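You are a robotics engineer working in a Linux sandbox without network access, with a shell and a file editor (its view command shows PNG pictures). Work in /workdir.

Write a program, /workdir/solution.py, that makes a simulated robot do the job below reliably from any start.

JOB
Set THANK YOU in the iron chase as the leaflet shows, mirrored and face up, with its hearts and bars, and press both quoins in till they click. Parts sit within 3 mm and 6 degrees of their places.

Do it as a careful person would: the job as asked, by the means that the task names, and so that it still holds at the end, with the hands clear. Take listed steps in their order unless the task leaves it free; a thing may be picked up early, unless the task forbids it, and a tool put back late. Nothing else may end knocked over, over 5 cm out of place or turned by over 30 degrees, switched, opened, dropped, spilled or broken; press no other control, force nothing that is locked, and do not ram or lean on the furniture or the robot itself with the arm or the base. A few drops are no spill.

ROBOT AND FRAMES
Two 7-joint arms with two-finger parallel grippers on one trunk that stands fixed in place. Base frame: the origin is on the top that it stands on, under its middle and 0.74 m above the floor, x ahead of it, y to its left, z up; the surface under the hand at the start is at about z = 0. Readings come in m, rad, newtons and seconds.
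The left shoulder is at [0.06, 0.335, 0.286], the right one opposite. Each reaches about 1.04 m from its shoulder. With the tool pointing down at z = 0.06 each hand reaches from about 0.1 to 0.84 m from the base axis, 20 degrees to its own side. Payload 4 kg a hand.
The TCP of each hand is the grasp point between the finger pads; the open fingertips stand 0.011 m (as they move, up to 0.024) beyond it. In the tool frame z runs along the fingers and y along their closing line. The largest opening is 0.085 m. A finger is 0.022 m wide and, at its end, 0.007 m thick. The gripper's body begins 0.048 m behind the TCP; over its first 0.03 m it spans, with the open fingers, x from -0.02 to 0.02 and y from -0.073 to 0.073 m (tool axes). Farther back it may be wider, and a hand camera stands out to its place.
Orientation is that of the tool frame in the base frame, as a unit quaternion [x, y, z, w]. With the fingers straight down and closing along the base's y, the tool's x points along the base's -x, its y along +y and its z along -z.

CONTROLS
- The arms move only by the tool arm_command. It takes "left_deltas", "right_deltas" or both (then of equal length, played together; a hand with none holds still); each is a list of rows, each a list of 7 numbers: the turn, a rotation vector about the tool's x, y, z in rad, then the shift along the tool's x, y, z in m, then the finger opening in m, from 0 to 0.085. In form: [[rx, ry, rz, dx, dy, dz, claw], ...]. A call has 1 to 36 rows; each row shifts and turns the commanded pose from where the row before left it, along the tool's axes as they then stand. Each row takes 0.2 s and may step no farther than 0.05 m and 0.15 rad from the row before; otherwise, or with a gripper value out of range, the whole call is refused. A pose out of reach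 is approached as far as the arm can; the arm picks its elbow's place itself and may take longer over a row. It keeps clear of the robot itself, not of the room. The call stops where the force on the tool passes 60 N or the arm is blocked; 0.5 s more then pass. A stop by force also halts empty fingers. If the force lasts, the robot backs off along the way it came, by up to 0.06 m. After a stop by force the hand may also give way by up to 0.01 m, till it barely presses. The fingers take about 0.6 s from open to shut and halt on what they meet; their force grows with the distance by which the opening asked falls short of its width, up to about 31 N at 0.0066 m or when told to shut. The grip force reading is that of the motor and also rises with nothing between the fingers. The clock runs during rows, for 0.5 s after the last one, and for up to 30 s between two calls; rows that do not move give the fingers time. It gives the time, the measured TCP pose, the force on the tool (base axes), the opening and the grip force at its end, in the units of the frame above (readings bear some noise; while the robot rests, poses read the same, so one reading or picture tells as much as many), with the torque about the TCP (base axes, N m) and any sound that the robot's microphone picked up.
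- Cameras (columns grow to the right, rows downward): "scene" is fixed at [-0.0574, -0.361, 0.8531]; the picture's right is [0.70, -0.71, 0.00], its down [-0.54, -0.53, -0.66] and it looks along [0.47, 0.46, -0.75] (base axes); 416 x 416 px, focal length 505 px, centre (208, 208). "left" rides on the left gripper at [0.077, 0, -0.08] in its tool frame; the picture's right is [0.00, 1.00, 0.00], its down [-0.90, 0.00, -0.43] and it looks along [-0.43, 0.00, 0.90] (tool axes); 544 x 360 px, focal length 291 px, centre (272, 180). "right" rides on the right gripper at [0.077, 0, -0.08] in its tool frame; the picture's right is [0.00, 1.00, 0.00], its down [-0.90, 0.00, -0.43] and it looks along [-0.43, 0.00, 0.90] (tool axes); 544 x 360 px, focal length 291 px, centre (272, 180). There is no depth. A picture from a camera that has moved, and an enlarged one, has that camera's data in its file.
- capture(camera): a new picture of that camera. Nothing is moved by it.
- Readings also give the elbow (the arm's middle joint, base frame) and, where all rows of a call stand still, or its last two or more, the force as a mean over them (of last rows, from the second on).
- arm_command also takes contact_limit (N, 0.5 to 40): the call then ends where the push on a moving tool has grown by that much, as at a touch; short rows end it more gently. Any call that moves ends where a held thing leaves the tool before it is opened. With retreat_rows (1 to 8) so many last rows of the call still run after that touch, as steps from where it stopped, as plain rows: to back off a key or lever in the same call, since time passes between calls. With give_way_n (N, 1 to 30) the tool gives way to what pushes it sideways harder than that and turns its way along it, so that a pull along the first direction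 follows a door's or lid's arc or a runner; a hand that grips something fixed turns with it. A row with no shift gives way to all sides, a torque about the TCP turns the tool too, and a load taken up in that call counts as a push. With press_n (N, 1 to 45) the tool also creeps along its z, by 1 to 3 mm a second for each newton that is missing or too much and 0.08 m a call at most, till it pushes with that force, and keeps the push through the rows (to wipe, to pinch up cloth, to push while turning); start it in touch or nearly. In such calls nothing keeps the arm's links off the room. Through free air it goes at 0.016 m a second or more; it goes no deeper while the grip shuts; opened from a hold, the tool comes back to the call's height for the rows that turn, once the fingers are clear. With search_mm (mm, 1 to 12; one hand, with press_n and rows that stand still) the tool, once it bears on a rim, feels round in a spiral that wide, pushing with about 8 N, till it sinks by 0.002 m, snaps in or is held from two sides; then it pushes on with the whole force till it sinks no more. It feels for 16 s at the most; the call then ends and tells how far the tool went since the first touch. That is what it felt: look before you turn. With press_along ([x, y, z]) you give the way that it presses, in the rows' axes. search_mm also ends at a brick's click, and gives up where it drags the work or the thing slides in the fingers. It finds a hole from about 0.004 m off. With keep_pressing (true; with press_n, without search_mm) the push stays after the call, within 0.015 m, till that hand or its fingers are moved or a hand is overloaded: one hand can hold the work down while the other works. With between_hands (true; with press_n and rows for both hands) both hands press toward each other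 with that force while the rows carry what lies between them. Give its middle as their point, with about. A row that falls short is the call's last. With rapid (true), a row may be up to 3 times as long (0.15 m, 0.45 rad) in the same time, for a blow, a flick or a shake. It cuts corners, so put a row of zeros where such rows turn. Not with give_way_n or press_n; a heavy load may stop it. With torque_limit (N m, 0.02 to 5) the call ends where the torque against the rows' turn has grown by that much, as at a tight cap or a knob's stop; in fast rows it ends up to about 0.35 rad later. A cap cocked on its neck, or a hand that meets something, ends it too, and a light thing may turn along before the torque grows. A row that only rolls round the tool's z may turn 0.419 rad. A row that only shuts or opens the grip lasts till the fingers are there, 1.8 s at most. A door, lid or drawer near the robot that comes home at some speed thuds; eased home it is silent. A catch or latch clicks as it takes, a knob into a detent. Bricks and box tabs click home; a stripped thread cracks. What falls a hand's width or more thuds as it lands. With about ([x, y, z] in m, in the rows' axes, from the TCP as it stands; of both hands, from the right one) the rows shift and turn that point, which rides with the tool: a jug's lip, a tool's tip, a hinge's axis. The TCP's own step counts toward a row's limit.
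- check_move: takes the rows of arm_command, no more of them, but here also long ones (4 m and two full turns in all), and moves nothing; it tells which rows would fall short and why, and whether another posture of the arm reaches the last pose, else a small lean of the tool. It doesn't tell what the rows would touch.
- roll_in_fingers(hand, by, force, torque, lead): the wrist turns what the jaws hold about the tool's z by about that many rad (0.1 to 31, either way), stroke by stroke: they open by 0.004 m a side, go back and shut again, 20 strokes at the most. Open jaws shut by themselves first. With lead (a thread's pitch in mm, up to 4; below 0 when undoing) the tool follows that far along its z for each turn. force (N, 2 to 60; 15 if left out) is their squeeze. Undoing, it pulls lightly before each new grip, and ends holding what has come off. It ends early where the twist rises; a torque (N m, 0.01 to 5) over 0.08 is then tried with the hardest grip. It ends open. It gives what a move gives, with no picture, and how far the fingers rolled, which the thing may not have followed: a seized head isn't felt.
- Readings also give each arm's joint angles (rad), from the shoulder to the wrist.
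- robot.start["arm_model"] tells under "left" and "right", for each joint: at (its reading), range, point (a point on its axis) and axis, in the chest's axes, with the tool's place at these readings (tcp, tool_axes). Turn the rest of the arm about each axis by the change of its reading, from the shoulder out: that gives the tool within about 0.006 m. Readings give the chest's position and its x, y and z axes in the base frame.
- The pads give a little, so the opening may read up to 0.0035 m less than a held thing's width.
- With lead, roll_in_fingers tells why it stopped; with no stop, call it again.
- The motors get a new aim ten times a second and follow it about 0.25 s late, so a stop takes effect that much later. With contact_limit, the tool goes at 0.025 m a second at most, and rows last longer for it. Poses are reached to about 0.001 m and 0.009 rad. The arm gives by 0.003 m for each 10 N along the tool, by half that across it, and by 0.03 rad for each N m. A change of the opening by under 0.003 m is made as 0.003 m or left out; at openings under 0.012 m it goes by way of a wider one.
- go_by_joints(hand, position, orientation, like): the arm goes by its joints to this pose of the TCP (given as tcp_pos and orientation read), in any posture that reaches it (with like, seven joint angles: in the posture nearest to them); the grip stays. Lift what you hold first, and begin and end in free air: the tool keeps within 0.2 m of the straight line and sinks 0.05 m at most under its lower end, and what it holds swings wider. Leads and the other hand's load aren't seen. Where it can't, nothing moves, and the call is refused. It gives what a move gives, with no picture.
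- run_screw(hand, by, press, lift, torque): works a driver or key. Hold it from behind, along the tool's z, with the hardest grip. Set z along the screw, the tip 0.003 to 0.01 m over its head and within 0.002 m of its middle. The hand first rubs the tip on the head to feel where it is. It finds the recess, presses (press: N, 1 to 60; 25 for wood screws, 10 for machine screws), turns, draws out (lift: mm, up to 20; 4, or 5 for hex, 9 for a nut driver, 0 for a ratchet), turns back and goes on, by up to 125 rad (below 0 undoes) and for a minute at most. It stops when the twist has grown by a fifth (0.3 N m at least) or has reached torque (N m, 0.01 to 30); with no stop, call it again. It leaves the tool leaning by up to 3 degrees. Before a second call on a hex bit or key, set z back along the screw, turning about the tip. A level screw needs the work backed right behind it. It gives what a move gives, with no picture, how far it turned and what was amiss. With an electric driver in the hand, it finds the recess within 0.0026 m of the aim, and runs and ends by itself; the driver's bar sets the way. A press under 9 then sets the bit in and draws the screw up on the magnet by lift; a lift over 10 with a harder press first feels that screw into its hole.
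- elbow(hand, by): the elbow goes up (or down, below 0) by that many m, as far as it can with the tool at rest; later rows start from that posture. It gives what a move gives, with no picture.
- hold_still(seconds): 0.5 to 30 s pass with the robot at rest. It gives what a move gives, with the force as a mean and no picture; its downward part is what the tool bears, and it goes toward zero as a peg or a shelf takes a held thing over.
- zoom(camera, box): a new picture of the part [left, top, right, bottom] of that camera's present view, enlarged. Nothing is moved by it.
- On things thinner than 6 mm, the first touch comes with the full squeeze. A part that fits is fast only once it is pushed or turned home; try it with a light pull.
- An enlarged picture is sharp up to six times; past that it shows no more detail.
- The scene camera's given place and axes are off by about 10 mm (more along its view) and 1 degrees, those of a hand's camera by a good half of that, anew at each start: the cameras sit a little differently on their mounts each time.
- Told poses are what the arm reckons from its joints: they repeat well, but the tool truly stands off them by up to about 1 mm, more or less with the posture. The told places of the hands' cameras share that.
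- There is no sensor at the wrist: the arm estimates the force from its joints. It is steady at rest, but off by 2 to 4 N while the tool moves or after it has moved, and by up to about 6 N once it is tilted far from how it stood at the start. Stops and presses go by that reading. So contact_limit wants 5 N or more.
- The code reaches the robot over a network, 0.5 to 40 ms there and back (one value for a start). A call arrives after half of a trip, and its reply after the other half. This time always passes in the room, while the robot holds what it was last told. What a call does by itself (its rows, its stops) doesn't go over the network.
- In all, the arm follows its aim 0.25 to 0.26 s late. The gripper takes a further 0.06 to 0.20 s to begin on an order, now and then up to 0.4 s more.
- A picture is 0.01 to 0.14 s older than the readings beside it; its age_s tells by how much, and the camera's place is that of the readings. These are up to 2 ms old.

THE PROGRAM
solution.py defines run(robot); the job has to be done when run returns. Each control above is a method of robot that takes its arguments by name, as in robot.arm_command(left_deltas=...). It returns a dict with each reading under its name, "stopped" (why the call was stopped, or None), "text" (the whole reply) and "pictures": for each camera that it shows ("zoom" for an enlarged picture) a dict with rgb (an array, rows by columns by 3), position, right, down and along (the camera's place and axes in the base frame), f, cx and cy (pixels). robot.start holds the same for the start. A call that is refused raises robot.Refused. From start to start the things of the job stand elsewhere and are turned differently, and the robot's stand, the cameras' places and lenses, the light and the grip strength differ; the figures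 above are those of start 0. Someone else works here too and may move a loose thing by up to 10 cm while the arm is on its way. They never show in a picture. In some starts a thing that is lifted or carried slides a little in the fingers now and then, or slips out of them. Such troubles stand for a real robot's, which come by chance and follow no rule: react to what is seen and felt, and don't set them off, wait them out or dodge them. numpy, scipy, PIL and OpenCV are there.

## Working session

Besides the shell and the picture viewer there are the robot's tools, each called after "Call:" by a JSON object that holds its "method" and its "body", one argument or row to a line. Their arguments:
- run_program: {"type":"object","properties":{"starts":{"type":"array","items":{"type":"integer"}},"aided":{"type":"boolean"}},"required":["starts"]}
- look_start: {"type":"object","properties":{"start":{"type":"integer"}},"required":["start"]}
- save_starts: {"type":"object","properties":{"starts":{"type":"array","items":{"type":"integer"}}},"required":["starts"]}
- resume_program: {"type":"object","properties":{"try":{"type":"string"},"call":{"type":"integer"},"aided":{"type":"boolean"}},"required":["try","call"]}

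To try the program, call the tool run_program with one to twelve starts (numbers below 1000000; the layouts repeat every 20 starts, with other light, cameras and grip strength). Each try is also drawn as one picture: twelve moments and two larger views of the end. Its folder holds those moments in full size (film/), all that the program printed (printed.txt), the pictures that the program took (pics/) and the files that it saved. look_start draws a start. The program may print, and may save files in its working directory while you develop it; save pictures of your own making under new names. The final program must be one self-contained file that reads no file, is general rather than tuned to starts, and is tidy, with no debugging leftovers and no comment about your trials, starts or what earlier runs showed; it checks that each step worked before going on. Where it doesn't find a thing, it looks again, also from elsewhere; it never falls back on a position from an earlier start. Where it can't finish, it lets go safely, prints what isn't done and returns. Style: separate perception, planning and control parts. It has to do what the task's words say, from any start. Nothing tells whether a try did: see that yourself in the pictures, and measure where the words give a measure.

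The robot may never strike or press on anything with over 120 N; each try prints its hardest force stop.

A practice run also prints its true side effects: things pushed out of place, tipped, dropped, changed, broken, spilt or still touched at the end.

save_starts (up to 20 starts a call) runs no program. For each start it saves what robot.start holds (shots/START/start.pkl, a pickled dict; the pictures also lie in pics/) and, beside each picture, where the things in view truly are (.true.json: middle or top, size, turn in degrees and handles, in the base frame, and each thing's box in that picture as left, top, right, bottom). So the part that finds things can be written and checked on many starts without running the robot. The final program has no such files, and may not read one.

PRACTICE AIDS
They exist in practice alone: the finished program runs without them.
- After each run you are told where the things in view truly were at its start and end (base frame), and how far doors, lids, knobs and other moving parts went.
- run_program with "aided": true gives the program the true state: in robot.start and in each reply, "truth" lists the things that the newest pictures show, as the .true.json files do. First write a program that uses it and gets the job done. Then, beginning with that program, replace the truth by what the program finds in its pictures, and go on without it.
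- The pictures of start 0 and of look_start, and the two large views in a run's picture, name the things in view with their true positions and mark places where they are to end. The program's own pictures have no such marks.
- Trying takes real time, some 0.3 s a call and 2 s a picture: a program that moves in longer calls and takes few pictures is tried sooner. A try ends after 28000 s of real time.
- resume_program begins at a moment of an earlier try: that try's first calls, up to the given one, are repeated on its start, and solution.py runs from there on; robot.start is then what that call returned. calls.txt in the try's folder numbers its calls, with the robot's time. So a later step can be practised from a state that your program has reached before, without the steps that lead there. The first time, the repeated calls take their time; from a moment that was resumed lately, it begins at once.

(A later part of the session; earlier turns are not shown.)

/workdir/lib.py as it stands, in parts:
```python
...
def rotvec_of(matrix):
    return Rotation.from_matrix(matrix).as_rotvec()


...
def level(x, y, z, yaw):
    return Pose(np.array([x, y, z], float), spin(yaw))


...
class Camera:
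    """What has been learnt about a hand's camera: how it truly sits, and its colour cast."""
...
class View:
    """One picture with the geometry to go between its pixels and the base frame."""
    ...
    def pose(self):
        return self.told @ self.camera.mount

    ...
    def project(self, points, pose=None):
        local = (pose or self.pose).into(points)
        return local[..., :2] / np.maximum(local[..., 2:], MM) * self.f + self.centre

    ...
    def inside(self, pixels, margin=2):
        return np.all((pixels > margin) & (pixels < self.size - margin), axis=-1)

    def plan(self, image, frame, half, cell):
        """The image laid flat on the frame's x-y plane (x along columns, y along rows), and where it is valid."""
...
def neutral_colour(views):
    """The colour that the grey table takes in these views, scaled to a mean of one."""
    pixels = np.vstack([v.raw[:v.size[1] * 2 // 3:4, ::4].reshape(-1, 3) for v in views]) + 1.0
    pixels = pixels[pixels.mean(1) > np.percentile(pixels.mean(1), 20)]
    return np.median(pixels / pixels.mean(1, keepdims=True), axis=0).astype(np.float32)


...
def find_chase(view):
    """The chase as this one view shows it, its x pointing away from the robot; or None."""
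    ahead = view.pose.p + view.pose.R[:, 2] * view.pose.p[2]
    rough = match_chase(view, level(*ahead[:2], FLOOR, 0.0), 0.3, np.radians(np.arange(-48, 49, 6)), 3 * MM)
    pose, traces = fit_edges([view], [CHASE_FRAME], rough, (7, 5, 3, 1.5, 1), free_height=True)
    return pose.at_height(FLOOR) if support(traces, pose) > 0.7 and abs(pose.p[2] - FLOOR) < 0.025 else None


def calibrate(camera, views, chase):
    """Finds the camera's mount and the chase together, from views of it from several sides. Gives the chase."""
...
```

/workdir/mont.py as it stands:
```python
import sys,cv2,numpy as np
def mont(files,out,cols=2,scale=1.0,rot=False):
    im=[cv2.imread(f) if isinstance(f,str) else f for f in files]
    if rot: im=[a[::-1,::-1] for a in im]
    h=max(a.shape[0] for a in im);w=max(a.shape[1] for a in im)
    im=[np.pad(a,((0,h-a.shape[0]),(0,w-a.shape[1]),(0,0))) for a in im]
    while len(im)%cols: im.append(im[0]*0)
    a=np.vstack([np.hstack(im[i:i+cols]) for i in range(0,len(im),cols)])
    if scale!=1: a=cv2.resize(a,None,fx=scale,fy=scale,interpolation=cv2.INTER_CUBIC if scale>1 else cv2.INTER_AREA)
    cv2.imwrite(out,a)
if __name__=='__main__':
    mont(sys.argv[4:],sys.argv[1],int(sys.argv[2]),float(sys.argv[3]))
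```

Call:
{"method": "run_program", "body": {
  "starts": [0,1,2,3,4,5,6,7,8,9],
  "aided": true
}}

```text
start 0: the program ran to its end; ended at 83 s after 90 calls; force stops 0; side effects: none; picture: runs/008_start0/film.png
truly, at the start (base frame, m): letter k block middle [0.455, 0.075, 0.012], turned -35.0 degrees; letter n block middle [0.318, 0.433, 0.012], turned 124.0 degrees; letter a block middle [0.446, -0.037, 0.012], turned 50.0 degrees; letter h block middle [0.351, 0.126, 0.017], turned 91.0 degrees; letter t block middle [0.47, 0.215, 0.012], turned 147.0 degrees; heart block middle [0.183, 0.274, 0.012], turned -122.0 degrees; letter u block middle [0.454, 0.018, 0.012], turned -24.0 degrees; letter o block middle [0.205, -0.084, 0.012], turned -106.0 degrees; letter y block middle [0.112, 0.167, 0.012], turned 28.0 degrees; heart block middle [0.604, 0.325, 0.012], turned 32.0 degrees; long bar middle [0.413, -0.239, 0.013], turned -89.0 degrees; long bar middle [0.188, 0.004, 0.008], turned 69.0 degrees; long brass quoin middle [0.308, -0.193, 0.015], turned -26.0 degrees; type forme leaflet middle [0.586, -0.031, 0.133], turned -89.0 degrees; letter e block middle [0.406, 0.24, 0.017], turned -86.0 degrees; letter r block middle [0.338, 0.267, 0.017], turned -94.0 degrees
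truly, at the end (base frame, m): letter k block middle [0.455, 0.075, 0.012], turned -35.0 degrees; letter n block middle [0.318, 0.433, 0.012], turned 124.0 degrees; letter a block middle [0.446, -0.037, 0.012], turned 50.0 degrees; letter h block middle [0.351, 0.126, 0.017], turned 91.0 degrees; letter t block middle [0.47, 0.215, 0.012], turned 147.0 degrees; heart block middle [0.183, 0.274, 0.012], turned -122.0 degrees; letter u block middle [0.454, 0.018, 0.012], turned -24.0 degrees; letter o block middle [0.205, -0.084, 0.012], turned -106.0 degrees; letter y block middle [0.112, 0.167, 0.012], turned 28.0 degrees; heart block middle [0.604, 0.325, 0.012], turned 32.0 degrees; long bar middle [0.413, -0.239, 0.013], turned -89.0 degrees; long bar middle [0.188, 0.004, 0.008], turned 69.0 degrees; side bar middle [0.264, -0.33, 0.013], turned -87.0 degrees; axle nut middle [0.338, 0.541, 0.012], turned -90.0 degrees; letter s block middle [0.27, 0.321, 0.017], turned -94.0 degrees; letter r block middle [0.338, 0.267, 0.017], turned -94.0 degrees

start 1: the program ran to its end; ended at 89 s after 91 calls; force stops 0; side effects: none; picture: runs/008_start1/film.png
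truly, at the start (base frame, m): letter k block middle [0.37, 0.351, 0.017], turned 173.0 degrees; letter n block middle [0.251, 0.149, 0.017], turned 57.0 degrees; letter a block middle [0.435, 0.434, 0.012], turned -24.0 degrees; letter h block middle [0.264, 0.275, 0.017], turned 45.0 degrees; letter t block middle [0.122, 0.275, 0.012], turned 51.0 degrees; heart block middle [0.421, 0.291, 0.017], turned -108.0 degrees; letter u block middle [0.266, 0.202, 0.017], turned 8.0 degrees; letter o block middle [0.51, 0.342, 0.012], turned -130.0 degrees; letter y block middle [0.142, 0.167, 0.012], turned -105.0 degrees; heart block middle [0.308, 0.436, 0.012], turned 66.0 degrees; long bar middle [0.38, -0.413, 0.013], turned 1.0 degrees; side bar middle [0.449, -0.129, 0.008], turned -115.0 degrees; short steel quoin middle [0.319, -0.256, 0.015], turned -179.0 degrees; long brass quoin middle [0.162, 0.047, 0.01], turned -32.0 degrees; handle block middle [0.398, 0.674, 0.036], turned -90.0 degrees; cross screw middle [0.398, 0.541, 0.014], turned -90.0 degrees
truly, at the end (base frame, m): letter k block middle [0.37, 0.351, 0.017], turned 173.0 degrees; letter n block middle [0.251, 0.149, 0.017], turned 57.0 degrees; letter a block middle [0.435, 0.434, 0.012], turned -24.0 degrees; letter h block middle [0.264, 0.275, 0.017], turned 45.0 degrees; letter t block middle [0.122, 0.275, 0.012], turned 51.0 degrees; heart block middle [0.421, 0.291, 0.017], turned -108.0 degrees; letter u block middle [0.266, 0.202, 0.017], turned 8.0 degrees; letter o block middle [0.51, 0.342, 0.012], turned -130.0 degrees; letter y block middle [0.142, 0.167, 0.012], turned -105.0 degrees; heart block middle [0.308, 0.436, 0.012], turned 66.0 degrees; long bar middle [0.38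, -0.413, 0.013], turned 1.0 degrees; side bar middle [0.449, -0.129, 0.008], turned -115.0 degrees; short steel quoin middle [0.319, -0.256, 0.015], turned -179.0 degrees; long brass quoin middle [0.162, 0.047, 0.01], turned -32.0 degrees; axle nut middle [0.338, 0.541, 0.012], turned -90.0 degrees; letter s block middle [0.27, 0.321, 0.017], turned -94.0 degrees

start 2: the program ran to its end; ended at 85 s after 90 calls; force stops 0; side effects: none; picture: runs/008_start2/film.png
truly, at the start (base frame, m): letter k block middle [0.559, 0.377, 0.012], turned 27.0 degrees; letter n block middle [0.434, 0.499, 0.012], turned -129.0 degrees; letter a block middle [0.192, 0.369, 0.012], turned 17.0 degrees; letter h block middle [0.291, 0.015, 0.012], turned -83.0 degrees; letter t block middle [0.327, 0.143, 0.012], turned -124.0 degrees; heart block middle [0.186, 0.166, 0.012], turned 93.0 degrees; letter u block middle [0.529, 0.331, 0.012], turned 9.0 degrees; letter o block middle [0.55, 0.485, 0.012], turned -170.0 degrees; letter y block middle [0.506, 0.059, 0.012], turned -122.0 degrees; heart block middle [0.171, 0.276, 0.012], turned -150.0 degrees; long bar middle [0.252, -0.079, 0.008], turned -30.0 degrees; long bar middle [0.377, -0.209, 0.013], turned -175.0 degrees; side bar middle [0.446, -0.327, 0.013], turned -21.0 degrees; long brass quoin middle [0.227, 0.045, 0.01], turned 87.0 degrees; letter e block middle [0.456, 0.29, 0.017], turned -86.0 degrees; letter r block middle [0.388, 0.317, 0.017], turned -94.0 degrees
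truly, at the end (base frame, m): letter k block middle [0.559, 0.377, 0.012], turned 27.0 degrees; letter n block middle [0.434, 0.499, 0.012], turned -129.0 degrees; letter a block middle [0.192, 0.369, 0.012], turned 17.0 degrees; letter h block middle [0.291, 0.015, 0.012], turned -83.0 degrees; letter t block middle [0.327, 0.143, 0.012], turned -124.0 degrees; heart block middle [0.186, 0.166, 0.012], turned 93.0 degrees; letter u block middle [0.529, 0.331, 0.012], turned 9.0 degrees; letter o block middle [0.55, 0.485, 0.012], turned -170.0 degrees; letter y block middle [0.506, 0.059, 0.012], turned -122.0 degrees; heart block middle [0.171, 0.276, 0.012], turned -150.0 degrees; long bar middle [0.252, -0.079, 0.008], turned -30.0 degrees; long bar middle [0.377, -0.209, 0.013], turned -175.0 degrees; side bar middle [0.446, -0.327, 0.013], turned -21.0 degrees; long brass quoin middle [0.227, 0.045, 0.01], turned 87.0 degrees; letter s block middle [0.32, 0.371, 0.017], turned -94.0 degrees; letter r block middle [0.388, 0.317, 0.017], turned -94.0 degrees

start 3: the program ran to its end; ended at 85 s after 90 calls; force stops 0; side effects: none; picture: runs/008_start3/film.png
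truly, at the start (base frame, m): letter k block middle [0.414, 0.139, 0.017], turned -123.0 degrees; letter n block middle [0.246, 0.149, 0.017], turned -30.0 degrees; letter a block middle [0.448, 0.445, 0.012], turned 50.0 degrees; letter h block middle [0.347, 0.322, 0.017], turned 129.0 degrees; letter t block middle [0.173, 0.063, 0.012], turned -54.0 degrees; heart block middle [0.074, 0.243, 0.012], turned -177.0 degrees; letter u block middle [0.398, 0.281, 0.017], turned -158.0 degrees; letter o block middle [0.55, 0.34, 0.012], turned -140.0 degrees; letter y block middle [0.343, 0.091, 0.012], turned 85.0 degrees; heart block middle [0.107, 0.047, 0.012], turned 37.0 degrees; long bar middle [0.416, -0.164, 0.008], turned -9.0 degrees; long bar middle [0.293, -0.36, 0.013], turned -157.0 degrees; side bar middle [0.414, -0.288, 0.013], turned -103.0 degrees; long brass quoin middle [0.205, -0.056, 0.01], turned 125.0 degrees; type forme leaflet middle [0.592, -0.038, 0.133], turned -90.0 degrees; letter r block middle [0.338, 0.267, 0.017], turned -94.0 degrees
truly, at the end (base frame, m): letter k block middle [0.414, 0.139, 0.017], turned -123.0 degrees; letter n block middle [0.246, 0.149, 0.017], turned -30.0 degrees; letter a block middle [0.448, 0.445, 0.012], turned 50.0 degrees; letter h block middle [0.347, 0.322, 0.017], turned 129.0 degrees; letter t block middle [0.173, 0.063, 0.012], turned -54.0 degrees; heart block middle [0.074, 0.243, 0.012], turned -177.0 degrees; letter u block middle [0.398, 0.281, 0.017], turned -158.0 degrees; letter o block middle [0.55, 0.34, 0.012], turned -140.0 degrees; letter y block middle [0.343, 0.091, 0.012], turned 85.0 degrees; heart block middle [0.107, 0.047, 0.012], turned 37.0 degrees; long bar middle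 [0.416, -0.164, 0.008], turned -9.0 degrees; long bar middle [0.293, -0.36, 0.013], turned -157.0 degrees; side bar middle [0.414, -0.288, 0.013], turned -103.0 degrees; long brass quoin middle [0.205, -0.056, 0.01], turned 125.0 degrees; bar tray middle [0.354, -0.329, 0.005], turned -91.0 degrees; axle nut middle [0.338, 0.541, 0.012], turned -90.0 degrees

start 4: the program ran to its end; ended at 86 s after 90 calls; force stops 0; side effects: none; picture: runs/008_start4/film.png
truly, at the start (base frame, m): letter k block middle [0.618, 0.305, 0.012], turned 107.0 degrees; letter n block middle [0.217, 0.229, 0.012], turned -85.0 degrees; letter a block middle [0.167, 0.234, 0.012], turned -153.0 degrees; letter h block middle [0.224, 0.068, 0.012], turned 159.0 degrees; letter t block middle [0.503, 0.089, 0.012], turned -16.0 degrees; heart block middle [0.569, 0.479, 0.012], turned 8.0 degrees; letter u block middle [0.575, 0.278, 0.012], turned -178.0 degrees; letter o block middle [0.365, 0.357, 0.017], turned -58.0 degrees; letter y block middle [0.247, 0.124, 0.012], turned 72.0 degrees; heart block middle [0.176, 0.284, 0.012], turned -105.0 degrees; long bar middle [0.399, -0.191, 0.013], turned -122.0 degrees; long bar middle [0.282, -0.068, 0.008], turned 110.0 degrees; side bar middle [0.218, -0.388, 0.008], turned -74.0 degrees; short steel quoin middle [0.476, -0.281, 0.015], turned -78.0 degrees; type forme leaflet middle [0.632, 0.022, 0.133], turned -91.0 degrees; letter e block middle [0.456, 0.29, 0.017], turned -86.0 degrees
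truly, at the end (base frame, m): letter k block middle [0.618, 0.305, 0.012], turned 107.0 degrees; letter n block middle [0.217, 0.229, 0.012], turned -85.0 degrees; letter a block middle [0.167, 0.234, 0.012], turned -153.0 degrees; letter h block middle [0.224, 0.068, 0.012], turned 159.0 degrees; letter t block middle [0.503, 0.089, 0.012], turned -16.0 degrees; heart block middle [0.569, 0.479, 0.012], turned 8.0 degrees; letter u block middle [0.575, 0.278, 0.012], turned -178.0 degrees; letter o block middle [0.365, 0.357, 0.017], turned -58.0 degrees; letter y block middle [0.247, 0.124, 0.012], turned 72.0 degrees; heart block middle [0.176, 0.284, 0.012], turned -105.0 degrees; long bar middle [0.399, -0.191, 0.013], turned -122.0 degrees; long bar middle [0.282, -0.068, 0.008], turned 110.0 degrees; side bar middle [0.218, -0.388, 0.008], turned -74.0 degrees; short steel quoin middle [0.476, -0.281, 0.015], turned -78.0 degrees; long brass quoin middle [0.4, -0.426, 0.01], turned 152.0 degrees; letter s block middle [0.32, 0.371, 0.017], turned -94.0 degrees

start 5: the program ran to its end; ended at 85 s after 90 calls; force stops 0; side effects: none; picture: runs/008_start5/film.png
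truly, at the start (base frame, m): letter k block middle [0.163, 0.187, 0.012], turned -108.0 degrees; letter n block middle [0.349, 0.147, 0.017], turned -5.0 degrees; letter a block middle [0.32, 0.261, 0.017], turned 160.0 degrees; letter h block middle [0.471, 0.149, 0.017], turned -126.0 degrees; letter t block middle [0.239, 0.095, 0.012], turned -52.0 degrees; heart block middle [0.495, -0.103, 0.012], turned 59.0 degrees; letter u block middle [0.637, 0.241, 0.012], turned 55.0 degrees; letter o block middle [0.239, -0.037, 0.012], turned 63.0 degrees; letter y block middle [0.446, 0.451, 0.012], turned -75.0 degrees; heart block middle [0.524, 0.247, 0.012], turned -94.0 degrees; long bar middle [0.198, -0.131, 0.008], turned 157.0 degrees; long bar middle [0.381, -0.34, 0.013], turned 129.0 degrees; side bar middle [0.403, -0.262, 0.013], turned -53.0 degrees; short steel quoin middle [0.297, -0.048, 0.01], turned -169.0 degrees; long brass quoin middle [0.262, 0.026, 0.01], turned 43.0 degrees; letter e block middle [0.456, 0.24, 0.017], turned -86.0 degrees
truly, at the end (base frame, m): letter k block middle [0.163, 0.187, 0.012], turned -108.0 degrees; letter n block middle [0.349, 0.147, 0.017], turned -5.0 degrees; letter a block middle [0.32, 0.261, 0.017], turned 160.0 degrees; letter h block middle [0.471, 0.149, 0.017], turned -126.0 degrees; letter t block middle [0.239, 0.095, 0.012], turned -52.0 degrees; heart block middle [0.495, -0.103, 0.012], turned 59.0 degrees; letter u block middle [0.637, 0.241, 0.012], turned 55.0 degrees; letter o block middle [0.239, -0.037, 0.012], turned 63.0 degrees; letter y block middle [0.446, 0.451, 0.012], turned -75.0 degrees; heart block middle [0.524, 0.247, 0.012], turned -94.0 degrees; long bar middle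 [0.198, -0.131, 0.008], turned 157.0 degrees; long bar middle [0.381, -0.34, 0.013], turned 129.0 degrees; side bar middle [0.403, -0.262, 0.013], turned -53.0 degrees; short steel quoin middle [0.297, -0.048, 0.01], turned -169.0 degrees; long brass quoin middle [0.262, 0.026, 0.01], turned 43.0 degrees; letter s block middle [0.32, 0.321, 0.017], turned -94.0 degrees

start 6: the program ran to its end; ended at 87 s after 91 calls; force stops 0; side effects: none; picture: runs/008_start6/film.png
truly, at the start (base frame, m): letter k block middle [0.294, 0.07, 0.012], turned -104.0 degrees; letter n block middle [0.285, -0.05, 0.012], turned -130.0 degrees; letter a block middle [0.566, 0.215, 0.012], turned 12.0 degrees; letter h block middle [0.431, 0.41, 0.012], turned -86.0 degrees; letter t block middle [0.493, -0.047, 0.012], turned 12.0 degrees; heart block middle [0.534, 0.385, 0.012], turned -42.0 degrees; letter u block middle [0.439, 0.202, 0.017], turned 119.0 degrees; letter o block middle [0.199, 0.065, 0.012], turned -33.0 degrees; letter y block middle [0.289, 0.023, 0.012], turned -120.0 degrees; heart block middle [0.332, 0.208, 0.017], turned -41.0 degrees; long bar middle [0.329, -0.478, 0.008], turned -39.0 degrees; long bar middle [0.339, -0.244, 0.013], turned 34.0 degrees; side bar middle [0.453, -0.371, 0.013], turned -8.0 degrees; short steel quoin middle [0.207, -0.093, 0.01], turned -125.0 degrees; long brass quoin middle [0.15, -0.336, 0.01], turned 138.0 degrees; type forme leaflet middle [0.639, -0.03, 0.133], turned -90.0 degrees
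truly, at the end (base frame, m): letter k block middle [0.294, 0.07, 0.012], turned -104.0 degrees; letter n block middle [0.285, -0.05, 0.012], turned -130.0 degrees; letter a block middle [0.566, 0.215, 0.012], turned 12.0 degrees; letter h block middle [0.431, 0.41, 0.012], turned -86.0 degrees; letter t block middle [0.493, -0.047, 0.012], turned 12.0 degrees; heart block middle [0.534, 0.385, 0.012], turned -42.0 degrees; letter u block middle [0.439, 0.202, 0.017], turned 119.0 degrees; letter o block middle [0.199, 0.065, 0.012], turned -33.0 degrees; letter y block middle [0.289, 0.023, 0.012], turned -120.0 degrees; heart block middle [0.332, 0.208, 0.017], turned -41.0 degrees; long bar middle [0.329, -0.478, 0.008], turned -39.0 degrees; long bar middle [0.339, -0.244, 0.013], turned 34.0 degrees; side bar middle [0.453, -0.371, 0.013], turned -8.0 degrees; short steel quoin middle [0.207, -0.093, 0.01], turned -125.0 degrees; long brass quoin middle [0.15, -0.336, 0.01], turned 138.0 degrees; letter s block middle [0.32, 0.321, 0.017], turned -94.0 degrees

start 7: the program ran to its end; ended at 86 s after 90 calls; force stops 0; side effects: none; picture: runs/008_start7/film.png
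truly, at the start (base frame, m): letter k block middle [0.15, 0.269, 0.012], turned -90.0 degrees; letter n block middle [0.44, 0.283, 0.017], turned 178.0 degrees; letter h block middle [0.252, -0.004, 0.012], turned -37.0 degrees; letter t block middle [0.362, 0.384, 0.012], turned -179.0 degrees; heart block middle [0.403, 0.404, 0.012], turned -3.0 degrees; letter u block middle [0.306, -0.011, 0.012], turned 98.0 degrees; letter o block middle [0.185, -0.006, 0.012], turned -30.0 degrees; letter y block middle [0.588, 0.37, 0.012], turned 162.0 degrees; heart block middle [0.588, 0.203, 0.012], turned 3.0 degrees; long bar middle [0.502, -0.158, 0.008], turned 73.0 degrees; long bar middle [0.13, -0.231, 0.008], turned -128.0 degrees; side bar middle [0.293, -0.116, 0.008], turned -104.0 degrees; short steel quoin middle [0.52, -0.519, 0.01], turned -50.0 degrees; long brass quoin middle [0.221, -0.242, 0.01], turned -156.0 degrees; letter e block middle [0.456, 0.19, 0.017], turned -86.0 degrees; type forme leaflet middle [0.649, -0.106, 0.133], turned -89.0 degrees
truly, at the end (base frame, m): letter n block middle [0.44, 0.283, 0.017], turned 178.0 degrees; letter h block middle [0.252, -0.004, 0.012], turned -37.0 degrees; letter t block middle [0.362, 0.384, 0.012], turned -179.0 degrees; heart block middle [0.403, 0.404, 0.012], turned -3.0 degrees; letter u block middle [0.306, -0.011, 0.012], turned 98.0 degrees; letter o block middle [0.185, -0.006, 0.012], turned -30.0 degrees; letter y block middle [0.588, 0.37, 0.012], turned 162.0 degrees; long bar middle [0.502, -0.158, 0.008], turned 73.0 degrees; long bar middle [0.13, -0.231, 0.008], turned -128.0 degrees; side bar middle [0.293, -0.116, 0.008], turned -104.0 degrees; short steel quoin middle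 [0.52, -0.519, 0.01], turned -50.0 degrees; long brass quoin middle [0.221, -0.242, 0.01], turned -156.0 degrees; axle nut middle [0.388, 0.491, 0.012], turned -90.0 degrees; stubby screwdriver middle [0.323, 0.525, 0.022], turned -90.0 degrees; bar tray middle [0.388, -0.35, 0.005], turned -90.0 degrees; letter s block middle [0.32, 0.271, 0.017], turned -94.0 degrees

start 8: the program ran to its end; ended at 85 s after 90 calls; force stops 0; side effects: none; picture: runs/008_start8/film.png
truly, at the start (base frame, m): letter k block middle [0.44, 0.119, 0.017], turned 85.0 degrees; letter n block middle [0.234, -0.131, 0.012], turned 51.0 degrees; letter a block middle [0.246, 0.118, 0.012], turned -2.0 degrees; letter h block middle [0.391, 0.044, 0.012], turned -92.0 degrees; letter t block middle [0.527, 0.327, 0.012], turned -155.0 degrees; heart block middle [0.438, 0.24, 0.017], turned -102.0 degrees; letter u block middle [0.252, -0.072, 0.012], turned -133.0 degrees; letter o block middle [0.498, 0.004, 0.012], turned -18.0 degrees; letter y block middle [0.489, -0.06, 0.012], turned -176.0 degrees; heart block middle [0.187, 0.179, 0.012], turned -62.0 degrees; long bar middle [0.45, -0.333, 0.013], turned -98.0 degrees; long bar middle [0.307, -0.056, 0.008], turned -96.0 degrees; side bar middle [0.321, -0.204, 0.008], turned -180.0 degrees; short steel quoin middle [0.398, -0.365, 0.015], turned -172.0 degrees; long brass quoin middle [0.385, -0.293, 0.015], turned 92.0 degrees; letter e block middle [0.456, 0.19, 0.017], turned -86.0 degrees
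truly, at the end (base frame, m): letter k block middle [0.44, 0.119, 0.017], turned 85.0 degrees; letter n block middle [0.234, -0.131, 0.012], turned 51.0 degrees; letter a block middle [0.246, 0.118, 0.012], turned -2.0 degrees; letter h block middle [0.391, 0.044, 0.012], turned -92.0 degrees; letter t block middle [0.527, 0.327, 0.012], turned -155.0 degrees; heart block middle [0.438, 0.24, 0.017], turned -102.0 degrees; letter u block middle [0.252, -0.072, 0.012], turned -133.0 degrees; letter o block middle [0.498, 0.004, 0.012], turned -18.0 degrees; letter y block middle [0.489, -0.06, 0.012], turned -176.0 degrees; heart block middle [0.187, 0.179, 0.012], turned -62.0 degrees; long bar middle [0.45, -0.333, 0.013], turned -98.0 degrees; long bar middle [0.307, -0.056, 0.008], turned -96.0 degrees; side bar middle [0.321, -0.204, 0.008], turned -180.0 degrees; short steel quoin middle [0.398, -0.365, 0.015], turned -172.0 degrees; long brass quoin middle [0.385, -0.293, 0.015], turned 92.0 degrees; axle nut middle [0.388, 0.491, 0.012], turned -90.0 degrees

start 9: the program ran to its end; ended at 88 s after 91 calls; force stops 0; side effects: none; picture: runs/008_start9/film.png
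truly, at the start (base frame, m): letter k block middle [0.358, 0.072, 0.012], turned 103.0 degrees; letter n block middle [-0.008, 0.121, 0.012], turned 171.0 degrees; letter a block middle [0.192, 0.185, 0.017], turned -121.0 degrees; letter h block middle [0.123, -0.083, 0.012], turned -176.0 degrees; letter t block middle [0.396, 0.354, 0.012], turned 122.0 degrees; heart block middle [0.136, 0.049, 0.012], turned 63.0 degrees; letter u block middle [0.518, 0.229, 0.012], turned -72.0 degrees; letter o block middle [0.357, -0.04, 0.012], turned -135.0 degrees; heart block middle [0.294, 0.386, 0.012], turned -96.0 degrees; long bar middle [0.018, -0.162, 0.008], turned 127.0 degrees; long bar middle [0.207, -0.185, 0.013], turned -2.0 degrees; side bar middle [0.378, -0.325, 0.008], turned -83.0 degrees; short steel quoin middle [0.139, -0.018, 0.01], turned 103.0 degrees; long brass quoin middle [0.395, -0.499, 0.01], turned -168.0 degrees; type forme leaflet middle [0.489, -0.03, 0.133], turned -90.0 degrees; letter e block middle [0.306, 0.24, 0.017], turned -86.0 degrees
truly, at the end (base frame, m): letter k block middle [0.358, 0.072, 0.012], turned 103.0 degrees; letter n block middle [-0.008, 0.121, 0.012], turned 171.0 degrees; letter a block middle [0.192, 0.185, 0.017], turned -121.0 degrees; letter h block middle [0.123, -0.083, 0.012], turned -176.0 degrees; letter t block middle [0.396, 0.354, 0.012], turned 122.0 degrees; heart block middle [0.136, 0.049, 0.012], turned 63.0 degrees; letter u block middle [0.518, 0.229, 0.012], turned -72.0 degrees; letter o block middle [0.357, -0.04, 0.012], turned -135.0 degrees; heart block middle [0.294, 0.386, 0.012], turned -96.0 degrees; long bar middle [0.018, -0.162, 0.008], turned 127.0 degrees; long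 bar middle [0.207, -0.185, 0.013], turned -2.0 degrees; side bar middle [0.378, -0.325, 0.008], turned -83.0 degrees; short steel quoin middle [0.139, -0.018, 0.01], turned 103.0 degrees; long brass quoin middle [0.395, -0.499, 0.01], turned -168.0 degrees; letter e block middle [0.306, 0.24, 0.017], turned -86.0 degrees; bar tray middle [0.238, -0.3, 0.005], turned -90.0 degrees
```

```bash
cd /workdir; cat runs/008*/printed.txt | head; cat > data.py <<'EOF'
from lib import *
import pickle,glob,os
def load(s):
    D=pickle.load(open(sorted(glob.glob(f'/workdir/runs/*_start{s}/data.pkl'))[-1],'rb'))
    C={h:Camera() for h in('left','right')};ch={}
    cf=f'/workdir/v/cal{s}.pkl'
    S=[View(p,C[h]) for h,p,q in D['survey']];T=[View(p,C[h]) for h,p in D['tiles']];K=[View(p,C[h]) for h,p in D['cal']]
    for h in C: C[h].white=neutral_colour([v for v in S if v.camera is C[h]])
    if os.path.exists(cf):
        m,ch=pickle.load(open(cf,'rb'))
        for h in C: C[h].mount=m[h]
    else:
        for h in C:
            V=[v for v in K if v.camera is C[h]]+[v for v in S if v.camera is C[h] and find_chase(v)]
            ch[h]=calibrate(C[h],V,level(*D[h][0][0],D[h][0][1]))
        pickle.dump(({h:C[h].mount for h in C},ch),open(cf,'wb'))
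    return dict(S=S,T=T,K=K,C=C,chase=ch,truth=list(D['truth'].values()),D=D)
EOF
python3 -c "
from data import *
from mont import mont
np.set_printoptions(precision=4,suppress=True,linewidth=200)
rows=[]
for s in range(10):
    d=load(s)
    for h in d['C']: print(s,h,d['chase'][h].p[:2],round(d['chase'][h].yaw,4),round(d['D'][h][0][1],4),(d['C'][h].mount.p*1000).round(1),(rotvec_of(d['C'][h].mount.R)*1000).round(1),d['C'][h].white.round(2),d['D'][h][1][:3],d['D'][h][2][:3])
    print('   ',[(t['name'][:8],(np.array(t['centre'][:2])-d['chase']['left'].p[:2]).round(3).tolist(),t['yaw']) for t in d['truth'] if 'leaflet' in t['name']])
    ims=[]
    for n in('side bar','short steel quoin'):
        t=[t for t in d['truth'] if t['name']==n][0];P=np.array(t['centre'])
        V=[v for v in d['S'] if v.inside(v.project(P),20)];V.sort(key=lambda v:np.linalg.norm(v.pose.p-P))
        for v in (V+V+V+V)[:4]: ims.append(cv2.resize(v.plan(v.raw,level(*P[:2],t['foot_top_z'][1],0),(.06,.06),.001)[0][:,:,::-1],(150,150)))
    rows+=ims
mont(rows,'v/a.png',8)
"
```

```text
0 left [ 0.3482 -0.0314] -0.0006 0.0053 [ 5.7 -5.6  9.3] [-2.6  3.6  3.4] [0.93 1.01 1.06] [-2.436, -0.075, -2.005] [-2.436, -0.075, -2.005]
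0 right [ 0.3492 -0.0313] -0.003 0.0109 [-2.4  4.8 -5.9] [-10.6  -4.1  -6. ] [0.96 1.   1.03] [-2.47, -0.077, -2.037] [-2.47, -0.075, -2.039]
    [('type for', [0.238, 0.0], -89.0)]
1 left [ 0.3491 -0.0299] -0.0027 -0.0073 [-1.  -2.9 -1.7] [ 1.7 -1.   2.6] [0.98 1.02 1.  ] [-2.51, -0.063, -2.093] [-2.51, -0.063, -2.093]
1 right [ 0.3484 -0.0293] 0.0009 0.0103 [ 2.2 -4.5 -7.4] [-4.6 -4.2 -3.7] [1.03 1.   0.97] [-0.26, 0.012, 0.037] [-0.26, 0.012, 0.037]
    [('type for', [0.241, -0.034], -90.0)]
2 left [0.3967 0.0188] 0.0008 0.012 [-3.6 -5.2  1.8] [-11.3   8.3  -9.6] [1. 1. 1.] [-1.25, 0.075, -1.002] [-1.25, 0.075, -1.002]
2 right [0.3979 0.0192] 0.0004 -0.0141 [ 5.4  1.4 -0.4] [ 6.9 -0.5  1. ] [1.01 1.   0.99] [-0.778, 0.03, -0.487] [-0.778, 0.03, -0.487]
    [('type for', [0.247, -0.045], -92.0)]
3 left [ 0.3464 -0.0303] 0.0003 0.0076 [ 0.4 -5.9  1.6] [ 4.7 -0.7  1.2] [1.01 1.   0.99] [0.091, 0.002, 0.394] [0.091, 0.002, 0.393]
3 right [ 0.3475 -0.03  ] -0.0026 0.0173 [ 0.3 -4.3  0.1] [-6.2  1.9 -5.3] [1.04 1.   0.96] [-2.445, -0.068, -2.025] [-2.445, -0.068, -2.025]
    [('type for', [0.246, -0.008], -90.0)]
4 left [0.3967 0.0202] -0.0014 -0.0055 [-2.7 -2.7 11. ] [ 1.6 -0.7 -2.3] [0.95 1.   1.05] [-1.199, 0.063, -0.946] [-1.199, 0.063, -0.946]
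4 right [0.3977 0.0193] -0.0014 0.0061 [ 3.5  8.2 -2.7] [-0.3 -3.3 -4.8] [0.94 1.   1.06] [-1.429, 0.106, -1.218] [-1.429, 0.106, -1.218]
    [('type for', [0.235, 0.002], -91.0)]
5 left [ 0.3969 -0.0306] 0.0006 -0.0051 [3.4 1.3 5.1] [-8.6 -3.7  4.1] [0.94 1.01 1.05] [-0.983, 0.045, -0.709] [-0.981, 0.045, -0.709]
5 right [ 0.3979 -0.0308] 0.0005 0.0187 [ 0.2 -4.7  6.8] [ 3.8  4.6 10.4] [0.95 1.01 1.04] [-2.311, -0.105, -1.852] [-2.311, -0.105, -1.852]
    [('type for', [0.242, 0.001], -90.0)]
6 left [ 0.3973 -0.0288] 0.0001 -0.0118 [-1.5  6.2 -7.8] [-9.3 -4.7  0.1] [0.98 1.01 1.01] [-0.646, 0.028, -0.358] [-0.646, 0.028, -0.358]
6 right [ 0.3967 -0.0297] 0.0006 0.0131 [-2.8 -4.3 10.9] [-2.   7.  -5.3] [0.95 1.01 1.04] [-2.192, -0.202, -1.613] [-2.281, -0.122, -1.794]
    [('type for', [0.242, -0.001], -90.0)]
7 left [ 0.4004 -0.0788] 0.0049 0.0079 [ 7.1  3.1 -5.7] [ -1.2  -1.4 -10.2] [1.   1.02 0.97] [-0.92, 0.038, -0.644] [-0.92, 0.038, -0.644]
7 right [ 0.3991 -0.079 ] -0.0003 0.0149 [-2.1  4.9 -6.6] [-3.6 -4.3 18.8] [1.01 1.02 0.97] [-2.175, -0.279, -1.504] [-2.295, -0.11, -1.824]
    [('type for', [0.249, -0.027], -89.0)]
8 left [ 0.3971 -0.0797] 0.0024 0.0144 [-1.4 -2.8 -6. ] [ 1.6  1.1 -4.4] [0.99 1.01 1.  ] [-2.162, -0.211, -1.576] [-2.196, -0.157, -1.672]
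8 right [ 0.3978 -0.0805] -0.0015 0.0101 [ 2.   1.1 -5.7] [ -0.2 -16.6  -3.5] [0.91 1.01 1.07] [-0.56, 0.023, -0.264] [-0.56, 0.024, -0.265]
    [('type for', [0.244, 0.092], -87.0)]
9 left [ 0.2467 -0.0309] 0.0014 -0.0018 [-2.7  1.3 12.1] [10.   0.4  4.1] [1.   1.01 0.98] [-0.229, 0.012, 0.07] [-0.229, 0.01, 0.07]
9 right [ 0.2463 -0.0303] 0.0044 -0.0102 [-15.5   2.4  -3.1] [-2.8 -1.1 -1.7] [0.91 1.02 1.07] [-2.442, -0.073, -2.012] [-2.44, -0.072, -2.012]
    [('type for', [0.242, 0.001], -90.0)]
```

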